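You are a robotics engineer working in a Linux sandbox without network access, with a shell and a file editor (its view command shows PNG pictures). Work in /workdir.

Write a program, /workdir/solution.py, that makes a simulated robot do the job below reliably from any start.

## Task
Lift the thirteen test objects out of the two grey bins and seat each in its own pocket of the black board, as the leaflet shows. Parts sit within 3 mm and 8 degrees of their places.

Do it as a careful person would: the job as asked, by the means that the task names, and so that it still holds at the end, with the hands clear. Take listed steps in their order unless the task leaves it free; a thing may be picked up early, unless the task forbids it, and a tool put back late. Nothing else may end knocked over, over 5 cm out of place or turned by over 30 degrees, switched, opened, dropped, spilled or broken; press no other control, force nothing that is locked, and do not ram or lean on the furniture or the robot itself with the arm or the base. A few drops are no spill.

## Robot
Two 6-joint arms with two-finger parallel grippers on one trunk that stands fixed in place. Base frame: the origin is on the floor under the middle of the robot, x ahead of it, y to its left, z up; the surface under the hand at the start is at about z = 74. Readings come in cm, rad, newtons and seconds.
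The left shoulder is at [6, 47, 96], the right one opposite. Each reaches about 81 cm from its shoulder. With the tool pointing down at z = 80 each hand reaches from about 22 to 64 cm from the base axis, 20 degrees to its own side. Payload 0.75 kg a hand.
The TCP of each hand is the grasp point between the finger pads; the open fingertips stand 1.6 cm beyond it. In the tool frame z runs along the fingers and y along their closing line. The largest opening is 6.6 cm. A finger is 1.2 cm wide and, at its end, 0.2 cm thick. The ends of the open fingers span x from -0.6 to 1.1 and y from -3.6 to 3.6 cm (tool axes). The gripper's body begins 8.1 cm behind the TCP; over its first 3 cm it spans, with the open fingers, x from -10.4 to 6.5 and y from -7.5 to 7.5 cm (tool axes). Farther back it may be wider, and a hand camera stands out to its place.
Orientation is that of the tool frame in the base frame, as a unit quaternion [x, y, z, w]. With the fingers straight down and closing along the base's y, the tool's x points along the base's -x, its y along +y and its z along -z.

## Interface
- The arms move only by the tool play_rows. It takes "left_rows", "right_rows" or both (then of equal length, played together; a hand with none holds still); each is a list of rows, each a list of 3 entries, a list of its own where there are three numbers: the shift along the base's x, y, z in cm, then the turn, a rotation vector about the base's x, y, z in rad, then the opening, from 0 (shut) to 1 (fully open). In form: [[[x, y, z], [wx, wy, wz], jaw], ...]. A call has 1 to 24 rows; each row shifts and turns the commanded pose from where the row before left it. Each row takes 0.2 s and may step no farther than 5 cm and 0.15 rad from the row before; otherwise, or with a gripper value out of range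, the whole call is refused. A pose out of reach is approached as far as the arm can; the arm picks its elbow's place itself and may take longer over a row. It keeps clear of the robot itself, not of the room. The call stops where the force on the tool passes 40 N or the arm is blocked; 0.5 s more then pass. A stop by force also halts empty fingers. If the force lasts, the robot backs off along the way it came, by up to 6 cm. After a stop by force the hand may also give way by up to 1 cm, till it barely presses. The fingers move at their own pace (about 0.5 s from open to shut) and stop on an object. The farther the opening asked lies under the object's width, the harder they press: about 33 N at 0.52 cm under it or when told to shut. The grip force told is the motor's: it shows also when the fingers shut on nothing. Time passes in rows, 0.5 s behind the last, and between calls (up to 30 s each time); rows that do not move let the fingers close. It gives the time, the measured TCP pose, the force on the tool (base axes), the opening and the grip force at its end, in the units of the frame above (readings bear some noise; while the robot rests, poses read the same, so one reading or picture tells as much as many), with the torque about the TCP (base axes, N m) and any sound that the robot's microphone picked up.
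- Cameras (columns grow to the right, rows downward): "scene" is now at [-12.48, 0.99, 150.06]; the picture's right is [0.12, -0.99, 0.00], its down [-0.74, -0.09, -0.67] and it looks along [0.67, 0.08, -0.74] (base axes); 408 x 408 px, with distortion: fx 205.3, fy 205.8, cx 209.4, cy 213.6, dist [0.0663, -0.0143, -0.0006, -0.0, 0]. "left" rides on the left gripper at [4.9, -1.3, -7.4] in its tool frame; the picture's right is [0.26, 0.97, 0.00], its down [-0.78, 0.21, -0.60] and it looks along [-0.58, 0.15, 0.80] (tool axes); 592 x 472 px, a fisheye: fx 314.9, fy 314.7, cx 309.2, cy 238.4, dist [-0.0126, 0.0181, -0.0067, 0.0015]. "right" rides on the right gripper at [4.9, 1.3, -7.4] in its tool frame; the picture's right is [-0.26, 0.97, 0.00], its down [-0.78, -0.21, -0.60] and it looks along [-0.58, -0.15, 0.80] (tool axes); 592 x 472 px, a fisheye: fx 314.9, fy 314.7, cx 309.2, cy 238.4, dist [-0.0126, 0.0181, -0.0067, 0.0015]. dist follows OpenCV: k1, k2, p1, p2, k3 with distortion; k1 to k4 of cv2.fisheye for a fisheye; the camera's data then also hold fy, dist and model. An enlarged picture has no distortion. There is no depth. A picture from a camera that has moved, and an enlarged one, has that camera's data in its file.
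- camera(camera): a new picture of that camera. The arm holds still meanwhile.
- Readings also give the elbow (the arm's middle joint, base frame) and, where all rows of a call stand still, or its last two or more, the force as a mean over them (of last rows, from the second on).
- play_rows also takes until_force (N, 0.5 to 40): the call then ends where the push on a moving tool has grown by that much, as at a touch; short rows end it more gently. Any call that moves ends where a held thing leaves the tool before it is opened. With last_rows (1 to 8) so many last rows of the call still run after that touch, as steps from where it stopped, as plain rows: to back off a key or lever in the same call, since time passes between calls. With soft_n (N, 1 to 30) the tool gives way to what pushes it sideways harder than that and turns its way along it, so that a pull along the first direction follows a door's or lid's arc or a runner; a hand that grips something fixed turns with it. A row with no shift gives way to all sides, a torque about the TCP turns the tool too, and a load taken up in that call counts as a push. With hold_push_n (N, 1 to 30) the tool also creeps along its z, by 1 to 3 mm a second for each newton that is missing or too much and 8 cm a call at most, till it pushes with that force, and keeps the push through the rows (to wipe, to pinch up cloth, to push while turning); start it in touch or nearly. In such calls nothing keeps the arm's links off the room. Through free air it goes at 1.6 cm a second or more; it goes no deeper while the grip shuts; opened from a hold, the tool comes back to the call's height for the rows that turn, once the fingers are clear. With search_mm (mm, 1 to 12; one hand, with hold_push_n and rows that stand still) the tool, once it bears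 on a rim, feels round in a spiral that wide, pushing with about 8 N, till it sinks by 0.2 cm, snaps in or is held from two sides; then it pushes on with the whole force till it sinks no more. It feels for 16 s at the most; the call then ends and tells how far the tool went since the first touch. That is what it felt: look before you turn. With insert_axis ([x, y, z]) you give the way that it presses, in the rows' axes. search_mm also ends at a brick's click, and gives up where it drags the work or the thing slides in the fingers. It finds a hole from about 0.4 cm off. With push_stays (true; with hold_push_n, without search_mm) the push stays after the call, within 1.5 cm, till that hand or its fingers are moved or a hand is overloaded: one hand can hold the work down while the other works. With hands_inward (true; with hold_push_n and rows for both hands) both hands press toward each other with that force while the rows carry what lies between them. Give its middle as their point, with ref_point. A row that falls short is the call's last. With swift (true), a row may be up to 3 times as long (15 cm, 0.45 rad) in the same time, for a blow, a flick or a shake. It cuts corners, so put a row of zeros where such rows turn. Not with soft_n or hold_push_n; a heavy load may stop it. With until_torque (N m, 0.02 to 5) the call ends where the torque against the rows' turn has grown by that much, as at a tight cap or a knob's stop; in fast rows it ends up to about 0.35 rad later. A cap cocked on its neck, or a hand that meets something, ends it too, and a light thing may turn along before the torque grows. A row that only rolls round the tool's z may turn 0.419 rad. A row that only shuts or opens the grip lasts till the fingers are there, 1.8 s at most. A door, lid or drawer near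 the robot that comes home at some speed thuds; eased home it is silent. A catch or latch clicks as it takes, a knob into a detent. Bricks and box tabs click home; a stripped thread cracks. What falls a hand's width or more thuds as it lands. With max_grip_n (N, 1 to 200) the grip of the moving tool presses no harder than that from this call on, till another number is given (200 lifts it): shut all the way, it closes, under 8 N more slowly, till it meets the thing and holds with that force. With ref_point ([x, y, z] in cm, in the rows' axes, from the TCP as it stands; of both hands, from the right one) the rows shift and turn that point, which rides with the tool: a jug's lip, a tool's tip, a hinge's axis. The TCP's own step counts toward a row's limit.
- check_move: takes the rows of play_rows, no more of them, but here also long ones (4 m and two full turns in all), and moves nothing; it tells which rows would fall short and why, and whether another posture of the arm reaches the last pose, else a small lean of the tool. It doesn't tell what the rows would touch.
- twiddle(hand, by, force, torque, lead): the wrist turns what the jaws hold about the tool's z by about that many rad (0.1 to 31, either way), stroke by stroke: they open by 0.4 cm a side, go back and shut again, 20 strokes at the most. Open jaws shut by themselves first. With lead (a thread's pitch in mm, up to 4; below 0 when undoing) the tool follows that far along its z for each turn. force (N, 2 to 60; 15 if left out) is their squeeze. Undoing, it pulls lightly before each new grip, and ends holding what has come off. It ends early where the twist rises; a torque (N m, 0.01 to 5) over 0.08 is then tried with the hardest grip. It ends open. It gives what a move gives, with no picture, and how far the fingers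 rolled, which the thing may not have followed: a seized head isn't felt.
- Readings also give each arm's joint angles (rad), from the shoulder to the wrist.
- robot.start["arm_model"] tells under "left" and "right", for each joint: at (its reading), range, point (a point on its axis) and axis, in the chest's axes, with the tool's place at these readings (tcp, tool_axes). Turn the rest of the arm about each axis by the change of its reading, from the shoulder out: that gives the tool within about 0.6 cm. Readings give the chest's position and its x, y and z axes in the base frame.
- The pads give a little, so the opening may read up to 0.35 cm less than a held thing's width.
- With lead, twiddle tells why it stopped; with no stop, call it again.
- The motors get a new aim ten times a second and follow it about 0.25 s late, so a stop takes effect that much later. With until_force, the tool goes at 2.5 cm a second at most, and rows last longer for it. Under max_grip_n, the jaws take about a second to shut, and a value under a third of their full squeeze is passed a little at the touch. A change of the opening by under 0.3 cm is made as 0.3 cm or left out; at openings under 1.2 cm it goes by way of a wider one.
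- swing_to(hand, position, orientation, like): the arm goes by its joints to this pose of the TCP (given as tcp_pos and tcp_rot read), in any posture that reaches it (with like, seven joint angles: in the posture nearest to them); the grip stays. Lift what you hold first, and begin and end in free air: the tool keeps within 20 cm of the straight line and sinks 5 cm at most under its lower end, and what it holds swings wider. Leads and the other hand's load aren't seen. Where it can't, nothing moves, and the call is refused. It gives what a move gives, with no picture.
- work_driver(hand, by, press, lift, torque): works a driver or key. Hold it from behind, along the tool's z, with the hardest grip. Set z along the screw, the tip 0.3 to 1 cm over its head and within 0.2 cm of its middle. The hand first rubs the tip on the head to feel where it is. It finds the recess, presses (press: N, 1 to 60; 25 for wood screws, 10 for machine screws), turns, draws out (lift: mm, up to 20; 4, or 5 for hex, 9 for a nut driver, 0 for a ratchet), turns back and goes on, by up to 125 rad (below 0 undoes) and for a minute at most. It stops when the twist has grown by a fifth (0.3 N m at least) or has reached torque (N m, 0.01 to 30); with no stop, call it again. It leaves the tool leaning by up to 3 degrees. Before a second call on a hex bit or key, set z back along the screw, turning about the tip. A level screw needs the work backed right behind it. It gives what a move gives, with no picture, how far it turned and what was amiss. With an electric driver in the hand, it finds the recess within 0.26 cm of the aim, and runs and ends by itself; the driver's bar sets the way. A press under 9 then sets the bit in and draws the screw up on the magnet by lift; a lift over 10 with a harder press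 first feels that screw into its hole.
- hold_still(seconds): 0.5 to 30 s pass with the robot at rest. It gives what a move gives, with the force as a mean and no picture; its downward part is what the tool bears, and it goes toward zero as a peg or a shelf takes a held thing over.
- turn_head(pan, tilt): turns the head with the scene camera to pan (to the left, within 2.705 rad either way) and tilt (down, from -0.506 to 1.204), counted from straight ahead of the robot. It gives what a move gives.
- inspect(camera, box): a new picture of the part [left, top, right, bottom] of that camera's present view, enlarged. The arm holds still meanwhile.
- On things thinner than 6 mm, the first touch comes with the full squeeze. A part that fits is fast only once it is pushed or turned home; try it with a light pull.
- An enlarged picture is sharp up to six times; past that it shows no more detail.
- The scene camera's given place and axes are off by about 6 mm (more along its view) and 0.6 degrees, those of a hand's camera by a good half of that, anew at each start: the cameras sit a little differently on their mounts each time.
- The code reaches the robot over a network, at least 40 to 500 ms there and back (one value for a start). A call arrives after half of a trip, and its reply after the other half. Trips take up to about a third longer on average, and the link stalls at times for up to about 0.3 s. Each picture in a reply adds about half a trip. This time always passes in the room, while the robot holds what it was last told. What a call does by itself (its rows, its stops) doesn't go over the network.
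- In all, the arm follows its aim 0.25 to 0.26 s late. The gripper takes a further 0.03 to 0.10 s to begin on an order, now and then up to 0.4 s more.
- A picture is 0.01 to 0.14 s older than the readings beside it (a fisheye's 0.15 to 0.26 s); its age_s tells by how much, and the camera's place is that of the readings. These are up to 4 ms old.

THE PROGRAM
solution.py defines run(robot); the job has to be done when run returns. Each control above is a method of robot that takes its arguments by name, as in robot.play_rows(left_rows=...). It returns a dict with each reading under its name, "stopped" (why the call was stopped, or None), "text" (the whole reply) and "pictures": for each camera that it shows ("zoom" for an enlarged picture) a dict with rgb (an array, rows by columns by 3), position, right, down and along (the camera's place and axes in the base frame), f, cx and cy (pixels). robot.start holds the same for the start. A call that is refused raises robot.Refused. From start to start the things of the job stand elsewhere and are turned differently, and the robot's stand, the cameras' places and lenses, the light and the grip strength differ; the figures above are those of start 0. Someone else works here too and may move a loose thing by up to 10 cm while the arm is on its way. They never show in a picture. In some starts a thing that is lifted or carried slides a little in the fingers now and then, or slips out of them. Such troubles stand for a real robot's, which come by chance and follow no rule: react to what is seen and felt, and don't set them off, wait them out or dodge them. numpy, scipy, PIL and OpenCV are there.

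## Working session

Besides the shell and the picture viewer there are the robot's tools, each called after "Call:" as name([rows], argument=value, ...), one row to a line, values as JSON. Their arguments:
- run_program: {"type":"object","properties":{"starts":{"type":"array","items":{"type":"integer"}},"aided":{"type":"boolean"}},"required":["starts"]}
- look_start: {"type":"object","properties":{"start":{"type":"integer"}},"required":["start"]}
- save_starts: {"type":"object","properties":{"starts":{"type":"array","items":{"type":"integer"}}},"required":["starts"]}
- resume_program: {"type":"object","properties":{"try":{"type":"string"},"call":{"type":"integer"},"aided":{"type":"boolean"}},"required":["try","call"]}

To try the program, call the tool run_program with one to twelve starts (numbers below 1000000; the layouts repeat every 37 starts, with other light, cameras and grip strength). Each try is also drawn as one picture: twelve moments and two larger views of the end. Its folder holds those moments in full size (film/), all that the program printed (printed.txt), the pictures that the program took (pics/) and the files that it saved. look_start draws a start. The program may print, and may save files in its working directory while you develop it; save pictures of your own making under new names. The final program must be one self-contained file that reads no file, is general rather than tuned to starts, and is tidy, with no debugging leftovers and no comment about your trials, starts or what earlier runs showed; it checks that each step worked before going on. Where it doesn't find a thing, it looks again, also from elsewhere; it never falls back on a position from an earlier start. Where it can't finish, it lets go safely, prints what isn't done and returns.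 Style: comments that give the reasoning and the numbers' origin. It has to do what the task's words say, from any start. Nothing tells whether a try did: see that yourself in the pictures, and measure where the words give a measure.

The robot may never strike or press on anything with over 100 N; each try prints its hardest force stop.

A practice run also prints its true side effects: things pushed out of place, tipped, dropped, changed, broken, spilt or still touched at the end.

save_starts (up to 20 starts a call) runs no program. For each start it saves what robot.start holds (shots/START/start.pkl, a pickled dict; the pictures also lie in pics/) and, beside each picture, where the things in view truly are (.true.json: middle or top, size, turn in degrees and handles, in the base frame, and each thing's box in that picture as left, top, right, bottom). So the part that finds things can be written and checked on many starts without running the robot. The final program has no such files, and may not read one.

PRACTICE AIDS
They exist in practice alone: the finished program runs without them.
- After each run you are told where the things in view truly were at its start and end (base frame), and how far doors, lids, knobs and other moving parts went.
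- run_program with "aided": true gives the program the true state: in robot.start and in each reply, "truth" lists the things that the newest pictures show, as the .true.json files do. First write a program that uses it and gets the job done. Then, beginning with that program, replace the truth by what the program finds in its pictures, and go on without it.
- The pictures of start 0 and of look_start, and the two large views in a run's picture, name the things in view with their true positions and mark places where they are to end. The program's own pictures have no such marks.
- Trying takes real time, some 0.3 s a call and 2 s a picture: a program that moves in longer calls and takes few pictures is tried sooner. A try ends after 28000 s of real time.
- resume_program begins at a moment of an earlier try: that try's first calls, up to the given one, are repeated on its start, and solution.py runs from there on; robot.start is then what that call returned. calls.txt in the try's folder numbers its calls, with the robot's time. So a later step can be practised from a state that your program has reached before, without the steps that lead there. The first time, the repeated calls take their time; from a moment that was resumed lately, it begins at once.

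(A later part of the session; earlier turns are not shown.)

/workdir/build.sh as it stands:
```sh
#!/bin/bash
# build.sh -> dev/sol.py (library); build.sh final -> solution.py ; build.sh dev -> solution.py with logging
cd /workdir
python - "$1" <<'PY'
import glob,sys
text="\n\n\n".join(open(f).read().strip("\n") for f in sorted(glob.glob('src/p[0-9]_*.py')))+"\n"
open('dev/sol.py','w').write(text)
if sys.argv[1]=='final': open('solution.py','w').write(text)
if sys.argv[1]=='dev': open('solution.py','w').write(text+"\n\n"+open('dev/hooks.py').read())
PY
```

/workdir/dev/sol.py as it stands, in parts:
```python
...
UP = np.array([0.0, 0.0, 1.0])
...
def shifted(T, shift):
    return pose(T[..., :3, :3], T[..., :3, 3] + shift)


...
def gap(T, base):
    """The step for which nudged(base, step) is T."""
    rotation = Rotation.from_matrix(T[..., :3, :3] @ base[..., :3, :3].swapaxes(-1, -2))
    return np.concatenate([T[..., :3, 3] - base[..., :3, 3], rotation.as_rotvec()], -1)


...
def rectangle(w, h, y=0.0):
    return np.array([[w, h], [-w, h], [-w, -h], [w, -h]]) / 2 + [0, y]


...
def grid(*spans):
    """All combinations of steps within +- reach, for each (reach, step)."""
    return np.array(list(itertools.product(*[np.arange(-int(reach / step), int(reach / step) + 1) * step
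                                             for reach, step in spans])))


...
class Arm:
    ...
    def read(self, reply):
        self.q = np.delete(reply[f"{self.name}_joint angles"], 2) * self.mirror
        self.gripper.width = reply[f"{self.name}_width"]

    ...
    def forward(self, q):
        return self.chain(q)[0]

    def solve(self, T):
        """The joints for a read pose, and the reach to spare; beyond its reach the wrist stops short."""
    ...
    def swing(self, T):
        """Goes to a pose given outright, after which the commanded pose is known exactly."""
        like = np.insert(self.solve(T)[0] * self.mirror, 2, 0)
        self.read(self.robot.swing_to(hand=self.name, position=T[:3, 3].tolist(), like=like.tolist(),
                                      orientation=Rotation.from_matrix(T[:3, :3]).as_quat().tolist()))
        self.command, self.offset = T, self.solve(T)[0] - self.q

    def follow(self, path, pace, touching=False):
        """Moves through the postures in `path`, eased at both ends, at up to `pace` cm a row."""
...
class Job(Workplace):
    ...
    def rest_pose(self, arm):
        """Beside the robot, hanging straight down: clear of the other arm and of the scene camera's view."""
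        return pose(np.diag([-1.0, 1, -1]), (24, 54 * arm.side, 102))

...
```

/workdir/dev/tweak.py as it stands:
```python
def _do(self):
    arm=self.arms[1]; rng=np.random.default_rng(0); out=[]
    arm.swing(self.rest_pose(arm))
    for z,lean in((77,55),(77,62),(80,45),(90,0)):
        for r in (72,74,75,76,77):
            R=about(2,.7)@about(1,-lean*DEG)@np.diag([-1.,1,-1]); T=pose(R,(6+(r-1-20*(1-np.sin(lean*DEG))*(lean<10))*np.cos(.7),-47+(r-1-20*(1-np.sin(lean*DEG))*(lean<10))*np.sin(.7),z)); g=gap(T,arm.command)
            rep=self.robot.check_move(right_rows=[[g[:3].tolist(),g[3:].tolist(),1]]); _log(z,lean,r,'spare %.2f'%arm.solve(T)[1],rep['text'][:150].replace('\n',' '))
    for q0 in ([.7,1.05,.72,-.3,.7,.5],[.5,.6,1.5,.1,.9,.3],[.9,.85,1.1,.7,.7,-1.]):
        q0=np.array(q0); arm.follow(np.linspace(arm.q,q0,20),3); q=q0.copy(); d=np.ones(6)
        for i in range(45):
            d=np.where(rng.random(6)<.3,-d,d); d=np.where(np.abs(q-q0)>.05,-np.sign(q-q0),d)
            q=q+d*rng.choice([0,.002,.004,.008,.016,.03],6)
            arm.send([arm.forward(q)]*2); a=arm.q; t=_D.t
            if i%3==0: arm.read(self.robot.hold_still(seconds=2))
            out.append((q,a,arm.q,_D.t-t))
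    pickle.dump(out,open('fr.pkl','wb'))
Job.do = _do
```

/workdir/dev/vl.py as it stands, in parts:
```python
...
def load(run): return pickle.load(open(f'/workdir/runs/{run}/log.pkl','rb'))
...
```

```bash
cd /workdir && rm dev/tweak.py && cat > dev/fr1.py <<'EOF'
import pickle,numpy as np
import matplotlib
matplotlib.use('Agg')
import matplotlib.pyplot as plt
d=pickle.load(open('/workdir/runs/010_start0/fr.pkl','rb'))
c=np.array([x[0] for x in d]);a=np.array([x[1] for x in d]);b=np.array([x[2] for x in d])
fig,ax=plt.subplots(6,1,figsize=(16,13))
for j in range(6):
    ax[j].plot((c-a)[:,j]*1000,'.-',label='cmd-read');ax[j].plot((c-b)[:,j]*1000,'x',label='after hold')
    ax[j].bar(np.arange(1,len(c)),np.clip(np.diff(c[:,j])*1000,-30,30),color='g',alpha=.3);ax[j].grid()
plt.tight_layout();plt.savefig('/workdir/dev/a.png',dpi=75)
EOF
python dev/fr1.py
```

```text
Traceback (most recent call last):
  File "/workdir/dev/fr1.py", line 2, in <module>
    import matplotlib
ModuleNotFoundError: No module named 'matplotlib'
```

```bash
cd /workdir && cat > dev/fr1.py <<'EOF'
import pickle,numpy as np,cv2
d=pickle.load(open('/workdir/runs/010_start0/fr.pkl','rb'))
c=np.array([x[0] for x in d]);a=np.array([x[1] for x in d]);b=np.array([x[2] for x in d])
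W=1400;H=170
im=np.full((6*H,W,3),255,np.uint8)
for j in range(6):
    y0=j*H+H//2; s=2.6 if j in(1,2) else 6
    for k in range(-30,31,10 if j in (1,2) else 5):
        if abs(k*s)<H/2: cv2.line(im,(0,int(y0-k*s)),(W,int(y0-k*s)),(200,200,200) if k else (0,0,0),1); cv2.putText(im,str(k),(0,int(y0-k*s)),0,.35,(0,0,0))
    e=(c-a)[:,j]*1000;e2=(c-b)[:,j]*1000;st=np.r_[0,np.diff(c[:,j])*1000]
    for i in range(len(c)):
        x=30+i*10
        cv2.rectangle(im,(x-3,y0),(x+3,int(y0-np.clip(st[i],-30,30)*2.6)),(170,230,170),-1)
    for i in range(len(c)):
        x=30+i*10
        if i: cv2.line(im,(x-10,int(y0-e2[i-1]*s)),(x,int(y0-e[i]*s)),(200,0,0),1)
        cv2.circle(im,(x,int(y0-e[i]*s)),2,(200,0,0),-1)
        if i%45%3==0: cv2.circle(im,(x,int(y0-e2[i]*s)),3,(0,0,255),1)
cv2.imwrite('/workdir/dev/a.png',im)
print([round(x[3],2) for x in d[:6]])
EOF
python dev/fr1.py
```

```text
[2.8, 0.0, 0.0, 2.9, 0.0, 0.0]
```

View /workdir/dev/a.png

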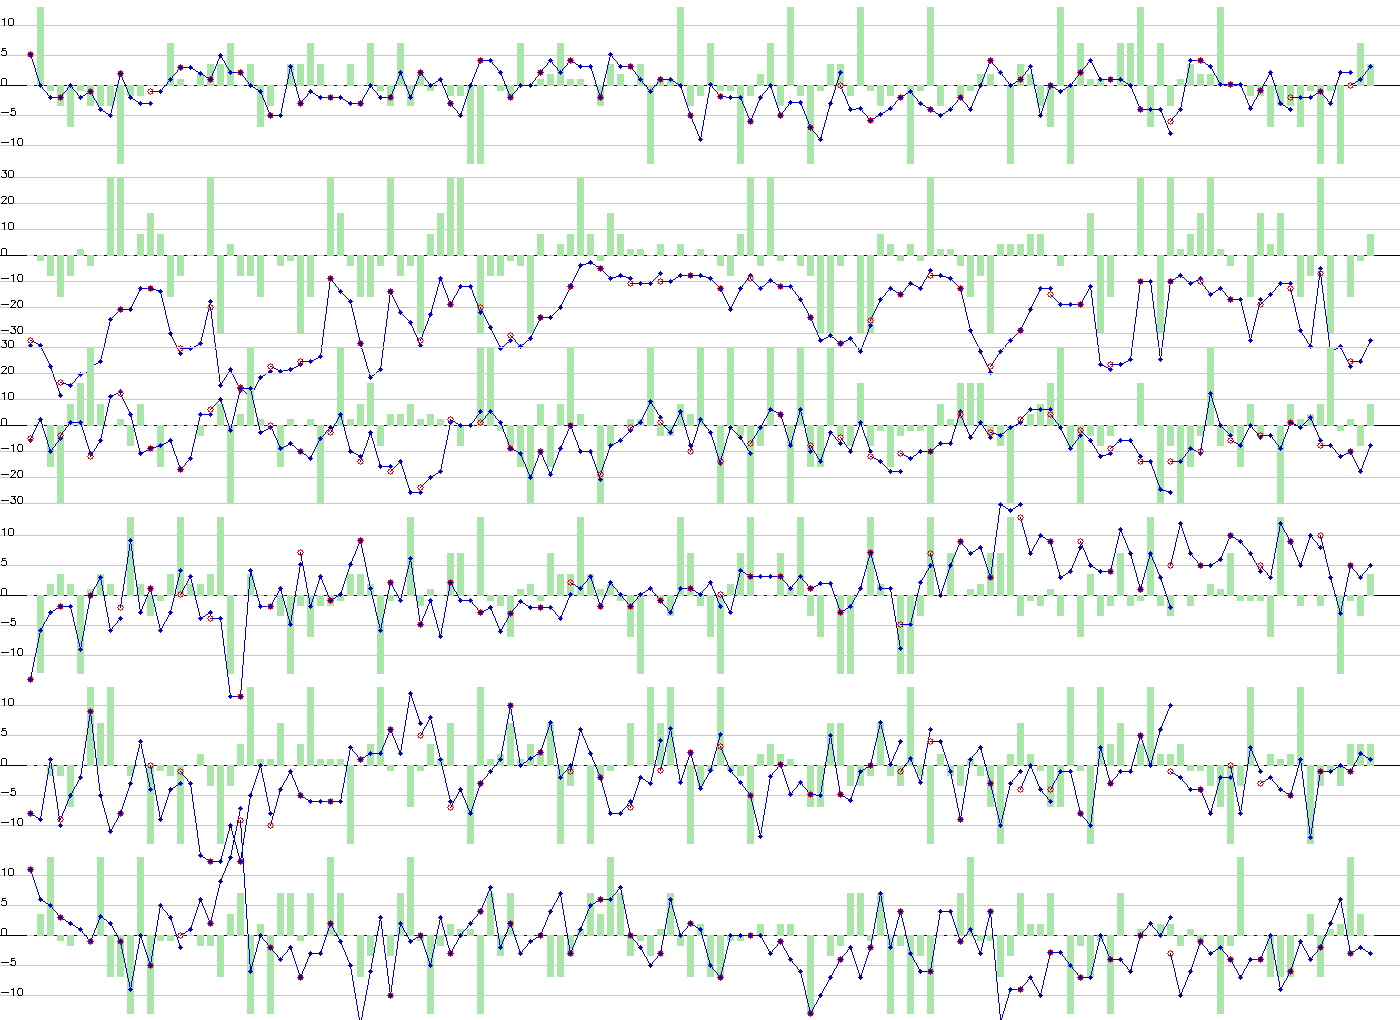

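```bash
cd /workdir && cat > dev/fr2.py <<'EOF'
import pickle,numpy as np
np.set_printoptions(linewidth=200,suppress=True,precision=2)
d=pickle.load(open('/workdir/runs/010_start0/fr.pkl','rb'))
c=np.array([x[0] for x in d]);a=np.array([x[1] for x in d]);b=np.array([x[2] for x in d])
for i in range(46,76):
    print(i,*[ "%3d:%3d(%3d) |"%(round((c[i,j]-c[i-1,j])*1000),round((a[i,j]-b[i-1,j])*1000),round((c-a)[i,j]*1000)) for j in range(6)])
EOF
python dev/fr2.py
```

```text
46   0:  0(  4) |  -8:  0(-28) |  30: 26(  5) |  -2: -3( -2) |   2:  0( -1) |  16: 12(  8) |
47  -2:  0(  2) |  -8:  0(-36) |  -2:  2(  1) |  -4:  0( -6) |   4:  2(  1) |  -8:  2( -2) |
48  -4:  0( -2) |  -2: -5(-33) |  -8:  2( -9) | -16:-19( -3) |  16:  7( 10) |  16: 12(  2) |
49  16: 14(  0) |  -4:  0(-35) | -16:-14(-11) |   2:  0( -1) |   2: 12(  0) |   0:  5( -3) |
50   0:  0(  0) | -30:-33(-32) | -30:-21(-20) |   4:  5( -2) |   8:  7(  1) |   0: -2( -1) |
51   2:  0(  2) |   8:  0(-24) |   8: -2(-10) |  -2: -2( -2) |   4:  3(  2) |   0: -1(  0) |
52   4:  2(  4) |   0:  0(-24) | -16: -7(-19) |  16: 16( -2) |  16: 11(  7) | -16:-20(  4) |
53  16: 18(  2) |   4:  0(-20) |   8: -2( -9) |   8: 10( -4) | -30:-21( -2) | -16:-19(  7) |
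54   2:  0(  4) |   8:  0(-12) |  30: 21(  0) |   8:  4(  0) |  -8:-10(  0) |  -8:  2( -3) |
55   2:  3(  3) |  30: 22( -4) |   4: 14(-10) |  30: 31(  1) |   0: -7(  6) |   2: -2(  1) |
56   0:  0(  3) |   8:  7( -3) |   0:  0(-10) |   8:  6(  3) | -30:-26(  2) |  16: 12(  5) |
57  -8: -3( -2) |  -2:  0( -5) | -30:-19(-21) |   2:  7( -2) |  -4:  0( -2) |   8:  7(  6) |
58   8:  1(  5) |  16: 20( -9) |  -8:-19( -8) |   4:  0(  2) |  -2:  4( -8) |  30: 30(  6) |
59   4:  6(  3) |   8:  7( -8) |   0: -2( -6) |  -2:  0(  0) |   0:  0( -8) |  16: 14(  8) |
60   0:  0(  3) |   2:  3( -9) |   2: -2( -2) | -16:-14( -2) |  16: 14( -6) |  -8:  0(  0) |
61   8: 10(  1) |   2:  2(-11) |   2:  0(  1) | -30:-32(  0) |   0: -5( -2) |  -2:  0( -2) |
62 -30:-28( -1) |   0:  0(-11) |  30: 22(  9) |   0: -1(  1) |  30: 31( -3) |  -8: -5( -5) |
63   2:  0(  1) |   4:  0( -7) |  -4:  2(  3) |  -2:  0( -1) |  16:  9(  4) |   2:  0( -3) |
64   2:  2(  1) |   0:  0(-10) |  -4:  0( -3) |  -8: -6( -3) |  30: 23(  6) |  16:  7(  6) |
65  30: 31(  0) |   4:  2( -8) |   8:  0(  5) |  30: 26(  1) |   0:  9( -3) |  -4:  2(  0) |
66  -8: -3( -5) |   0:  0( -8) |   4: 17( -8) |  16: 16(  1) | -30:-35(  2) | -16:-18(  2) |
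67  -4:  0( -9) |   2:  2( -8) |  30: 18(  2) |  -4: -3(  0) |  -8: -2( -4) |   4:  5(  1) |
68  16:  7(  0) |   0:  1( -9) |   0:  5( -3) | -16:-18(  2) |  -2: -5( -1) | -16:-10( -5) |
69  -2:  0( -2) |  -4:  0(-13) | -30:-18(-15) | -30:-26( -2) |  30: 24(  5) | -16:-14( -7) |
70  -2: -2( -2) |  -8:  0(-21) |  30: 17( -1) |   4:  7( -3) |  -2:  2( -1) |  -2: -9(  0) |
71 -30:-30( -2) |   8:  0(-13) |  -4:  0( -5) |  16:  9(  4) |  -4: -2( -3) |  -2: -2(  0) |
72  -4:  0( -6) |  30: 25( -8) | -30:-24(-11) |  30: 31(  3) | -30:-28( -5) |   0:  0(  0) |
73   4:  0( -2) |  -4:  0(-13) |  -8:-14( -1) |   0:  0(  3) |   4: 11(-12) |   4:  4(  0) |
74  16: 14(  0) |  30: 27(-10) |  30: 23(  6) |   0:  0(  3) |   8: -2( -2) |   0:  3( -3) |
75  -8: -3( -5) |  -2:  0(-12) |   0:  2(  4) |  16: 16(  3) |   4:  2(  0) |   4:  2( -1) |
```

```bash
cd /workdir && ls runs/010_start0 && sed -n 90,93p runs/010_start0/calls.txt | cut -c1-600; cat > dev/fr3.py <<'EOF'
import pickle,numpy as np
from sol import *
np.set_printoptions(linewidth=200,suppress=True,precision=2)
d=pickle.load(open('/workdir/runs/010_start0/fr.pkl','rb'))
c=np.array([x[0] for x in d]);a=np.array([x[1] for x in d]);b=np.array([x[2] for x in d])
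class R: start=pickle.load(open('/workdir/shots/0/start.pkl','rb'))
arm=Arm(R,'right')
for k in range(3):
    s=slice(45*k+2,45*k+45); e=(c-a)[s]*1000; dc=np.diff(c,axis=0,prepend=c[:1])*1000
    print('sd',e.std(0)); print(np.corrcoef(e.T))
    X=np.c_[dc[s],np.roll(dc,1,0)[s],np.ones(43)]
    w=np.linalg.lstsq(X,e,rcond=None)[0]; print('resid',(e-X@w).std(0)); print(w.T)
EOF
cd dev && python fr3.py
```

```text
calls.txt
data.pkl
film
film.png
fr.pkl
log.txt
pics
printed.txt
solution.py
90 136.3 s hold_still
91 137.6 s play_rows
92 138.9 s play_rows
93 140.2 s play_rows
sd [ 2.46 14.28  9.85  5.31  6.6   5.92]
[[ 1.   -0.19  0.05 -0.34 -0.17  0.41]
 [-0.19  1.   -0.15  0.17  0.14 -0.2 ]
 [ 0.05 -0.15  1.   -0.26 -0.76  0.31]
 [-0.34  0.17 -0.26  1.    0.37 -0.81]
 [-0.17  0.14 -0.76  0.37  1.   -0.5 ]
 [ 0.41 -0.2   0.31 -0.81 -0.5   1.  ]]
resid [1.82 8.12 8.01 4.01 5.52 4.94]
[[  0.05  -0.04   0.05  -0.03  -0.04  -0.04   0.1    0.03  -0.07   0.05   0.02  -0.04  -0.86]
 [  0.17   0.6    0.04   0.05  -0.21   0.07  -0.03   0.24   0.1    0.02  -0.07  -0.03 -32.66]
 [ -0.01   0.02   0.03  -0.05   0.16  -0.2    0.1    0.26  -0.26   0.1    0.12   0.    -5.6 ]
 [  0.01  -0.01   0.03   0.21  -0.02   0.01  -0.11  -0.05   0.1   -0.06   0.03   0.04  -1.65]
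 [ -0.07  -0.01   0.15   0.03  -0.07   0.1   -0.1   -0.14   0.18  -0.08  -0.03  -0.02  -3.45]
 [ -0.04  -0.02  -0.07  -0.07   0.03   0.08   0.16   0.09  -0.09   0.06  -0.05  -0.01  -0.04]]
sd [ 3.45 10.09  7.59  2.94  4.56  4.66]
[[ 1.    0.17  0.07 -0.31  0.11  0.4 ]
 [ 0.17  1.    0.16  0.22 -0.12  0.36]
 [ 0.07  0.16  1.    0.27 -0.25 -0.22]
 [-0.31  0.22  0.27  1.   -0.31 -0.24]
 [ 0.11 -0.12 -0.25 -0.31  1.    0.16]
 [ 0.4   0.36 -0.22 -0.24  0.16  1.  ]]
resid [2.67 6.24 4.07 2.3  3.8  3.33]
[[  0.08   0.1    0.01  -0.02   0.06   0.     0.05   0.03   0.    -0.     0.02   0.03  -1.36]
 [ -0.02   0.36   0.06   0.06   0.11  -0.06  -0.02   0.3   -0.     0.09  -0.05  -0.04 -16.68]
 [  0.05  -0.05   0.37   0.01   0.09   0.08  -0.07   0.13   0.11   0.03   0.08   0.09  -6.07]
 [ -0.01  -0.02   0.01   0.09  -0.02   0.03  -0.03  -0.     0.02  -0.01  -0.03   0.02   0.1 ]
 [  0.03  -0.01  -0.02   0.07   0.13   0.01   0.05  -0.05   0.05   0.02   0.03  -0.14  -1.11]
 [ -0.02   0.11  -0.03  -0.     0.01   0.14   0.07   0.03  -0.05   0.07   0.04   0.02  -0.75]]
sd [ 2.88 12.67  7.64  3.91  4.38  4.26]
[[ 1.   -0.26  0.22  0.02 -0.4  -0.16]
 [-0.26  1.    0.12  0.06 -0.17 -0.08]
 [ 0.22  0.12  1.    0.45 -0.56 -0.33]
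 [ 0.02  0.06  0.45  1.   -0.5  -0.77]
 [-0.4  -0.17 -0.56 -0.5   1.    0.47]
 [-0.16 -0.08 -0.33 -0.77  0.47  1.  ]]
resid [2.61 6.74 5.78 2.73 3.16 3.44]
[[  0.03  -0.03  -0.02  -0.05  -0.05  -0.02   0.02  -0.02  -0.02  -0.06  -0.03  -0.02  -0.33]
 [ -0.15   0.57  -0.05  -0.12  -0.14   0.03   0.07   0.44   0.02   0.     0.04  -0.02 -23.69]
 [ -0.1    0.06   0.27   0.1   -0.12  -0.03  -0.11   0.1    0.02   0.11   0.04  -0.02  -5.74]
 [ -0.03   0.03  -0.04   0.18  -0.02   0.02  -0.09   0.02  -0.04   0.09  -0.01   0.02   6.1 ]
 [  0.07  -0.    -0.01  -0.03   0.17   0.     0.04  -0.05   0.03   0.    -0.03   0.06  -1.88]
 [ -0.02  -0.05   0.07  -0.08   0.02   0.05   0.07   0.     0.08  -0.03   0.03  -0.04  -3.  ]]
```

```bash
cd /workdir
cat > dev/tweak.py <<'EOF'
def _do(self):
    arm=self.arms[1]; out=[]
    arm.swing(self.rest_pose(arm))
    q0=np.array([.7,.95,.9,-.2,.75,.4]); arm.follow(np.linspace(arm.q,q0,20),3)
    def go(tag,rows,**k):
        rep=self.robot.play_rows(right_rows=[[list(map(float,r)),[0,0,0],1] for r in rows],**k); arm.read(rep)
        out.append((tag,arm.q,np.array(rep['right_force']),np.array(rep['right_moment']),rep['time']))
    for i in range(10):
        go('A up',[(0,0,1)]*3); go('A down',[(0,0,-1)]*3)
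    for i in range(14): go('B',[(0,0,1e-3*(-1)**i)])
    for i in range(8): go('B0',[(0,0,0)])
    for i in range(10):
        go('C up',[(0,0,1)]*3); go('C down',[(0,0,-.25)]*12+[(0,0,0)]*3)
    for i in range(10):
        go('D up',[(0,0,1)]*3); go('D down',[(0,0,-3)])
    for i in range(10):
        go('E up',[(0,0,1)]*3); go('E down',[(0,0,-.25)]*12,until_force=40)
    pickle.dump((arm.solve(arm.command)[0],out),open('fr.pkl','wb'))
Job.do = _do
EOF
./build.sh dev
```

```text
(no output)
```

Call:
run_program(starts=[0])

```text
start 0: the program ran to its end; ended at 194 s after 105 calls; force stops 0; side effects: none; picture: runs/011_start0/film.png
truly, at the start (base frame, cm): cross block middle [62.7, -32.3, 76.0], turned 93.0 degrees; small skittle middle [45.6, 45.3, 77.6], turned 164.0 degrees; triangle block middle [64.1, -21.2, 76.0], turned 180.0 degrees; oval block middle [53.4, 43.7, 75.9], turned -172.0 degrees; test cube middle [56.1, -35.3, 76.0], turned 142.0 degrees; wooden spool middle [48.5, -28.6, 76.6], turned 90.0 degrees; t-shaped block middle [62.2, 35.2, 76.0], turned -95.0 degrees; wooden ball middle [49.0, 37.3, 76.5], turned -70.0 degrees; test bar middle [57.0, -19.5, 75.9], turned 9.0 degrees; steel cylinder middle [55.8, 29.9, 76.8], turned -102.0 degrees; half-round block middle [49.0, 28.0, 76.0], turned 168.0 degrees; hexagon block middle [62.2, 45.6, 76.1], turned 20.0 degrees; rubber slab middle [52.6, -23.7, 75.8], turned -7.0 degrees
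truly, at the end (base frame, cm): cross block middle [62.7, -32.3, 76.0], turned 93.0 degrees; small skittle middle [45.6, 45.3, 77.6], turned 164.0 degrees; triangle block middle [64.1, -21.2, 76.0], turned 180.0 degrees; oval block middle [53.4, 43.7, 75.9], turned -172.0 degrees; test cube middle [56.1, -35.3, 76.0], turned 142.0 degrees; wooden spool middle [48.5, -28.6, 76.6], turned 90.0 degrees; t-shaped block middle [62.2, 35.2, 76.0], turned -95.0 degrees; wooden ball middle [49.0, 37.3, 76.5], turned -70.0 degrees; test bar middle [57.0, -19.5, 75.9], turned 9.0 degrees; steel cylinder middle [55.8, 29.9, 76.8], turned -102.0 degrees; half-round block middle [49.0, 28.0, 76.0], turned 168.0 degrees; hexagon block middle [62.2, 45.6, 76.1], turned 20.0 degrees; rubber slab middle [52.6, -23.7, 75.8], turned -7.0 degrees; leaflet middle [79.1, 0.9, 87.3], turned -90.0 degrees; sticky notes middle [83.5, -40.0, 74.5], turned -78.0 degrees
```

```bash
cd /workdir && cat > dev/fr4.py <<'EOF'
import pickle,numpy as np
from sol import *
np.set_printoptions(linewidth=200,suppress=True,precision=2)
c,d=pickle.load(open('/workdir/runs/011_start0/fr.pkl','rb'))
class R: start=pickle.load(open('/workdir/shots/0/start.pkl','rb'))
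arm=Arm(R,'right')
for tag,q,F,M,t in d:
    if 'up' in tag: continue
    g=gap(arm.forward(q),arm.forward(c))
    print(tag.split()[0],np.rint((c-q)*1000).astype(int),np.rint(g[:3]*100).astype(int),np.rint(g[3:]*1000).astype(int),np.rint(F).astype(int))
EOF
cd dev && python fr4.py
```

```text
A [  1 -12  -9  -2  -5   5] [ -33  -35 -121] [-18  20   2] [9 6 1]
A [  1  -7   7  -4 -14   7] [ -9 -14 -35] [-10  11   1] [2 2 4]
A [ 1 -7 -3 -2 -5  5] [-16 -21 -64] [-11  11   2] [2 2 4]
A [  1 -11  -2  -2  -3   3] [-16 -20 -85] [-10  13   0] [2 2 5]
A [  1 -14   5  -2 -10   5] [-13 -20 -85] [-14  14   1] [-1  0  4]
A [ 1 -9  4 -4 -9  7] [-11 -14 -55] [-10  11   2] [2 2 4]
A [  1  -9   5  -4 -12   9] [-12 -17 -54] [-12  12   3] [1 1 3]
A [ 1 -5 -5 -2 -5  3] [-18 -22 -59] [-10  12   0] [3 2 4]
A [ 1 -9  2 -2 -7  5] [-10 -17 -60] [-10  10   1] [1 2 4]
A [ 1 -9 -2 -6 -9  9] [-24 -22 -79] [-13  16   3] [5 4 3]
B [ 1 -9 -2 -6 -7  9] [-22 -19 -77] [-12  15   4] [5 4 3]
B [  1 -11  -2  -6  -7   9] [-24 -21 -90] [-13  17   4] [4 3 3]
B [  1 -11  -3  -6  -7   9] [-26 -23 -94] [-14  17   4] [4 3 2]
B [  1 -11  -3  -4  -7   9] [-24 -25 -94] [-15  16   4] [3 2 2]
B [  1 -11  -3  -4  -7   9] [-24 -25 -94] [-15  16   4] [2 2 4]
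B [  1 -11  -5  -4  -7   9] [ -28  -28 -102] [-16  18   4] [2 2 3]
B [  1 -11  -5  -4  -7   9] [ -28  -28 -102] [-16  18   4] [1 2 2]
B [  1 -11  -5  -4  -7   9] [ -28  -28 -102] [-16  18   4] [1 2 3]
B [  1 -11  -5  -4  -7   9] [ -28  -28 -102] [-16  18   4] [1 1 2]
B [  1 -11  -5  -4  -7   9] [ -28  -28 -102] [-16  18   4] [0 1 3]
B [  1 -11  -5  -4  -5   9] [ -26  -25 -100] [-15  16   5] [1 0 2]
B [  1 -12  -7  -4  -5   9] [ -30  -30 -114] [-17  18   5] [0 0 2]
B [  1 -12  -7  -4  -5   9] [ -30  -30 -114] [-17  18   5] [0 2 2]
B [  1 -12  -7  -4  -5   9] [ -30  -30 -114] [-17  18   5] [1 1 2]
B0 [  1 -12  -7  -4  -5   9] [ -30  -30 -114] [-17  18   5] [0 0 2]
B0 [  1 -12  -7  -4  -5   9] [ -30  -30 -114] [-17  18   5] [-1  0  1]
B0 [  1 -12  -7  -4  -5   9] [ -30  -30 -114] [-17  18   5] [-1  0  2]
B0 [  1 -12  -7  -4  -5   9] [ -30  -30 -114] [-17  18   5] [0 0 2]
B0 [  1 -12  -7  -4  -5   9] [ -30  -30 -114] [-17  18   5] [-1  0  1]
B0 [  1 -12  -7  -4  -5   9] [ -30  -30 -114] [-17  18   5] [-1 -1  1]
B0 [  1 -12  -7  -4  -5   9] [ -30  -30 -114] [-17  18   5] [-1  0  0]
B0 [  1 -12  -7  -4  -5   9] [ -30  -30 -114] [-17  18   5] [ 0 -1  1]
C [  1 -14   7  -4 -12   5] [-13 -18 -80] [-12  15   0] [-6 -5  3]
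C [ 1 -9 -5 -2 -5  5] [-22 -26 -86] [-13  14   2] [-2 -2  3]
C [ 1 -9 -3 -2 -5  3] [-18 -22 -78] [-11  13   0] [-4 -5  3]
C [ 1 -5 -5 -2 -5  3] [-18 -22 -59] [-10  12   0] [2 2 4]
C [  0 -14  11  -4 -16   5] [-14 -11 -68] [-12  15   0] [-2 -4  4]
C [  0 -11   4  -2  -9   5] [-15 -13 -68] [-12  12   2] [0 0 5]
C [ 0 -7 -3 -2 -3  3] [-18 -13 -62] [-8 10  1] [1 2 6]
C [ 0 -9  2 -4 -7  7] [-16 -10 -61] [-10  11   3] [2 2 3]
C [  0 -12   5  -4 -12   7] [-19 -14 -74] [-13  15   3] [-1 -3  4]
C [ 0 -5 -7 -2 -2  5] [-22 -16 -64] [-10  11   3] [3 2 5]
D [  0  -9   7  -4 -14   5] [-15 -11 -48] [-10  13   0] [2 2 4]
D [  0  -4 -12   1  -3  -2] [-29 -28 -77] [-12  14  -2] [4 4 3]
D [  0  -4 -31   1   5  -2] [ -58  -49 -143] [-19  23   0] [10  8  1]
D [  0  -2 -14  -2   0   5] [-31 -22 -69] [-11  12   4] [3 3 4]
D [  0  -5   5  -4 -14   9] [-15 -11 -29] [-11  10   4] [2 3 4]
D [  0 -18  25  -6 -23   7] [ -1   1 -48] [-10  13   0] [3 2 4]
D [  0 -11   9  -4 -12   5] [-11  -6 -52] [-9 11  1] [2 2 3]
D [  0 -12  -2  -2 -10   3] [-29 -25 -99] [-16  18   0] [6 5 2]
D [  0 -14  18  -4 -21   5] [ -6  -6 -46] [-11  13  -1] [3 2 4]
D [ -2 -12   5  -2 -12   3] [-26  -5 -74] [-13  14   2] [4 4 4]
E [  0 -11   5  -4  -9   7] [-15  -9 -65] [-10  12   3] [-1 -1  4]
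E [  0 -12   2  -2  -7   5] [-18 -14 -80] [-12  13   2] [-2 -2  4]
E [  0 -12   7  -4 -14   7] [-18 -13 -68] [-13  15   2] [-2 -2  4]
E [  0 -11   5  -2  -9   5] [-13 -11 -64] [-11  11   2] [2 2 5]
E [ 0 -7  0 -2 -9  5] [-19 -16 -57] [-12  12   2] [0 0 5]
E [  0  -7   2  -4 -10   5] [-18 -12 -50] [-9 12  1] [1 1 4]
E [  0 -11   2  -4  -9   7] [-21 -14 -76] [-12  14   3] [-2 -1  4]
E [ 0 -7 -2 -4 -5  7] [-20 -12 -61] [-10  11   4] [1 2 4]
E [  0 -14   9  -4 -12   9] [-14  -9 -72] [-13  13   4] [-2 -1  4]
E [  0 -12   2  -4  -9   7] [-22 -15 -83] [-13  15   3] [5 4 4]
```

```bash
cd /workdir && cat > dev/tweak.py <<'EOF'
def _do(self):
    arm=self.arms[1]; out=[]
    arm.swing(self.rest_pose(arm))
    q0=np.array([.7,1.0,.7,-.2,.85,.4]); arm.follow(np.linspace(arm.q,q0,20),3)
    def go(tag,rows,**k):
        rep=self.robot.play_rows(right_rows=[[list(map(float,r)),[0,0,0],1] for r in rows],**k); arm.read(rep)
        out.append((tag,arm.q,np.array(rep['right_force']),np.array(rep['right_moment']),rep['time']))
    for i in range(12):
        go('up',[(0,0,1)]*3); go('F',[(0,0,-2.9),(0,0,-.1)])
    for i in range(12):
        go('up',[(0,0,1)]*3); go('G1',[(0,0,-2.7)]); go('G2',[(0,0,-.1)]); go('G3',[(0,0,-.1)]); go('G4',[(0,0,-.1)])
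    for i in range(12):
        go('up',[(0,0,1)]*3); go('H',[(0,0,-2.5)]+[(0,0,-.05)]*10)
    for i in range(12):
        go('up',[(0,0,1)]*3); go('I',[(0,0,-.125)]*24)
    pickle.dump((arm.solve(arm.command)[0],out),open('fr.pkl','wb'))
Job.do = _do
EOF
./build.sh dev
```

```text
(no output)
```

Call:
run_program(starts=[1])

```text
start 1: the program ran to its end; ended at 235 s after 135 calls; force stops 0; side effects: none; picture: runs/012_start1/film.png
truly, at the start (base frame, cm): cross block middle [61.9, -32.0, 76.0], turned -63.0 degrees; small skittle middle [53.3, 28.4, 77.6], turned 1.0 degrees; triangle block middle [49.9, -28.9, 76.0], turned -117.0 degrees; oval block middle [46.3, 33.0, 75.9], turned -34.0 degrees; test cube middle [60.4, -22.3, 76.0], turned -25.0 degrees; wooden spool middle [51.7, -37.3, 76.6], turned 78.0 degrees; t-shaped block middle [52.9, 34.5, 76.0], turned -90.0 degrees; wooden ball middle [65.9, 45.5, 76.5], turned -158.0 degrees; test bar middle [49.7, -22.5, 75.9], turned -19.0 degrees; steel cylinder middle [58.0, 37.9, 76.8], turned 66.0 degrees; half-round block middle [57.0, 44.2, 76.0], turned -69.0 degrees; hexagon block middle [48.7, 44.7, 76.1], turned 31.0 degrees; rubber slab middle [55.3, -27.6, 75.8], turned -88.0 degrees
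truly, at the end (base frame, cm): cross block middle [61.9, -32.0, 76.0], turned -63.0 degrees; small skittle middle [53.3, 28.4, 77.6], turned 1.0 degrees; triangle block middle [49.9, -28.9, 76.0], turned -117.0 degrees; oval block middle [46.3, 33.0, 75.9], turned -34.0 degrees; test cube middle [60.4, -22.3, 76.0], turned -25.0 degrees; wooden spool middle [51.7, -37.3, 76.6], turned 78.0 degrees; t-shaped block middle [52.9, 34.5, 76.0], turned -90.0 degrees; wooden ball middle [65.9, 45.5, 76.5], turned -158.0 degrees; test bar middle [49.7, -22.5, 75.9], turned -19.0 degrees; steel cylinder middle [58.0, 37.9, 76.8], turned 66.0 degrees; half-round block middle [57.0, 44.2, 76.0], turned -69.0 degrees; hexagon block middle [48.7, 44.7, 76.1], turned 31.0 degrees; rubber slab middle [55.3, -27.6, 75.8], turned -88.0 degrees; leaflet middle [80.3, -2.8, 87.3], turned -87.0 degrees; sticky notes middle [83.5, -40.0, 74.5], turned -78.0 degrees
```

```bash
cd /workdir && cat > dev/fr4.py <<'EOF'
import pickle,numpy as np
from sol import *
np.set_printoptions(linewidth=200,suppress=True,precision=1)
c,d=pickle.load(open('/workdir/runs/012_start1/fr.pkl','rb'))
class R: start=pickle.load(open('/workdir/shots/1/start.pkl','rb'))
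arm=Arm(R,'right')
for tg,dz in (('up',3),('F',0),('G1',.3),('G2',.2),('G3',.1),('G4',0),('H',0),('I',0)):
    T=shifted(arm.forward(c),UP*dz); cc=arm.solve(T)[0]
    e=np.array([(cc-q)*1000 for tag,q,F,M,t in d if tag==tg]); g=np.array([gap(arm.forward(q),T)*[10,10,10,1e3,1e3,1e3] for tag,q,F,M,t in d if tag==tg])
    print(tg,'e',e.mean(0),e.std(0),'g',g.mean(0),g.std(0)); print('    j3',np.rint(e[:12,2]).astype(int))
EOF
cd dev && python fr4.py
```

```text
up e [  0.5 -27.7 -13.9   0.7  -3.7   1.9] [ 0.8  3.9 13.1  2.  10.7  2.7] g [ -3.6  -3.8 -25.3 -30.8  33.6   0.4] [0.9 1.  5.8 4.3 5.  1.3]
    j3 [-17 -17 -33 -22 -29  11 -22 -19 -28 -24 -17 -47]
F e [  1.2 -15.1  -3.7  -3.3  -7.    5.2] [ 0.6  3.3 13.5  1.6  6.3  2.3] g [ -2.3  -2.6 -12.8 -16.9  20.2   1.2] [1.4 1.1 4.9 4.9 5.4 1.3]
    j3 [ 11  -3 -18 -18  -1   4   4  13 -20  17  -8 -25]
G1 e [  0.4 -19.3   0.1  -3.9  -8.7   6.4] [ 0.5  4.1 15.4  2.3  7.3  3.8] g [ -2.6  -2.1 -14.4 -18.5  22.    2.6] [1.7 1.3 7.1 6.7 7.8 1.7]
    j3 [  5  -1  19  17   8  13   3 -27  15  -8 -27 -13]
G2 e [  0.4 -19.5  -1.4  -3.3  -7.7   5.3] [ 0.5  2.8 13.3  2.2  6.6  3.7] g [ -2.6  -2.2 -15.  -18.7  22.4   2. ] [1.4 1.1 5.4 4.7 5.8 1.8]
    j3 [  5  -2  12  15   0   7   3 -21  17  -6 -27 -14]
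G3 e [  0.5 -19.   -2.4  -3.1  -7.3   5.3] [ 0.5  2.1 12.4  1.5  5.6  3.2] g [ -2.7  -2.3 -15.  -19.   22.3   2. ] [1.4 1.  5.  4.6 6.  1.7]
    j3 [  6  -6   4  15  -1   2   2 -19  16 -12 -26 -13]
G4 e [  0.4 -18.3  -2.7  -3.1  -7.8   5. ] [0.5 1.8 8.9 1.1 4.7 2.6] g [ -2.7  -2.4 -14.7 -18.9  22.4   1.7] [1.  0.7 3.3 2.8 4.  1.5]
    j3 [ -1  -4   3   4  -4  -4   4 -10  18 -11 -17 -11]
H e [  0.  -17.5  -5.   -2.2  -7.1   4.3] [0.  0.5 4.4 0.6 2.5 1.2] g [ -3.   -2.4 -15.  -19.8  22.7   1.8] [0.5 0.4 1.6 1.7 2.1 0.8]
    j3 [-11  -8  -3  -8 -10   1  -6   1 -11  -1  -3  -1]
I e [  0.  -12.3   9.3  -6.6 -26.5  10.6] [ 0.   3.9  6.6  1.6 10.1  2.6] g [ -3.   -2.2  -7.8 -19.7  23.3   2.6] [0.5 0.4 4.2 2.1 2.5 0.9]
    j3 [-1  4  1  1  6 17 10 13 10 17 15 18]
```

```bash
cd /workdir && rm dev/tweak.py
grep -h END runs/01[12]*/log.txt; grep look runs/009_start0/log.txt | awk '{print $4,$5}' FS=' ' | tr '\n' ' ' | cut -c1-100; echo; grep look runs/009_start0/log.txt | sed 's/.*look \([0-9]*\) \(.\).*| \(.*\) | .*/\1\2 \3/' | head -50 | cut -c1-110
```

```text
[ 105  193.5] END real 82s in calls 82s
[ 135  235.1] END real 95s in calls 94s
look 3 look 4 look 5 look 6 look 7 look 8 look 9 look 10 look 11 look 12 look 13 look 14 look 15 loo

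3r boa90 bin62 cub99 bar76 cro74 tri83 spo91 rub63
4r boa89 bin52 bar94 cro77 tri92 spo32 rub73
5l boa86 bin60 bal77 hex75 hal88 t-s75 sma46 ste74
6l boa73 bin78 hal91 t-s73 ste72
7l bin43 bal97 ova92 hex93 sma89 ste50
8l bin46 bal91 ova94 hex97 sma88 ste62
9l bin48 bal88 ova91 hex95 sma85 ste70
10l bal95 hex96 sma93 ste57
11l boa73 bin19 cro44 tri61 rub51
12l boa72 bin31 cro48 tri64 rub37
13r boa83 bin33 bal97 hex85 hal78 t-s68 ste61 ova97
14r boa84 bin32 bal98 hex79 hal37 t-s70 ste64 ova96
15r boa84 bin32 bal99 hex77 t-s71 ste49 ova97
16r boa83 bin34 bal99 hex79 t-s60 ste46
17r boa89 bin53 tri95
18r boa90 bin55 tri92
19r boa86 tri92
20r boa88 tri93
21r boa88 tri93
22r boa87 tri89
23r boa85 tri93
24r boa81
25r boa88 bin59 tri92 ova97
26r bin60 cub83 bar92 cro91 tri0
28r bin49 cub99 bar98 cro84 spo60 rub89 tri95
29r bin57 cub97 bar99 cro83 spo67 rub91 tri98
30r bin57 bar95 cro82 spo60 rub88 tri99
31r bin62 bar98 cro87 spo62 rub91
32r boa75 cub98 spo58 ova94
33r boa87 spo55 ova87
34l boa63 bin36 bar70 cro19 spo67 rub76 tri89
35l boa74 bin34 bar76 cro45 spo62 rub78 tri95
36l boa70 bin23 bar40 cro48 tri91
37l boa64 bin27 bar69 cro51
38l boa94 cro53 ova94
39l boa87 cro62 ova93
40l boa94 cro80 ova96
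41l boa89
42l boa94 cro61 ova95 tri90
43l boa62 bin49 bin27 bal61 hex78 hal69 t-s82 sma69 cub57 cro45 spo60 ova58
44l boa60 bin49 bin28 bal77 hex91 hal66 t-s78 sma64 cub59 cro39 spo53
45l boa36 bin52 bin15 bal47 hal75 t-s83 sma72 cub52 cro36 spo62
46l boa44 bin33 t-s74 cub23 spo49
    self.look(arm)
  File "solution.py", line 1332, in look
```

```bash
cd /workdir && python -c "
import cv2,numpy as np
a=[cv2.resize(cv2.imread(f'runs/009_start0/look{n:03d}.jpg'),None,fx=.85,fy=.85,interpolation=cv2.INTER_AREA) for n in (8,14,28,46)]
cv2.imwrite('dev/a.png',np.vstack([np.hstack(a[:2]),np.hstack(a[2:])]))"
```

```text
(no output)
```

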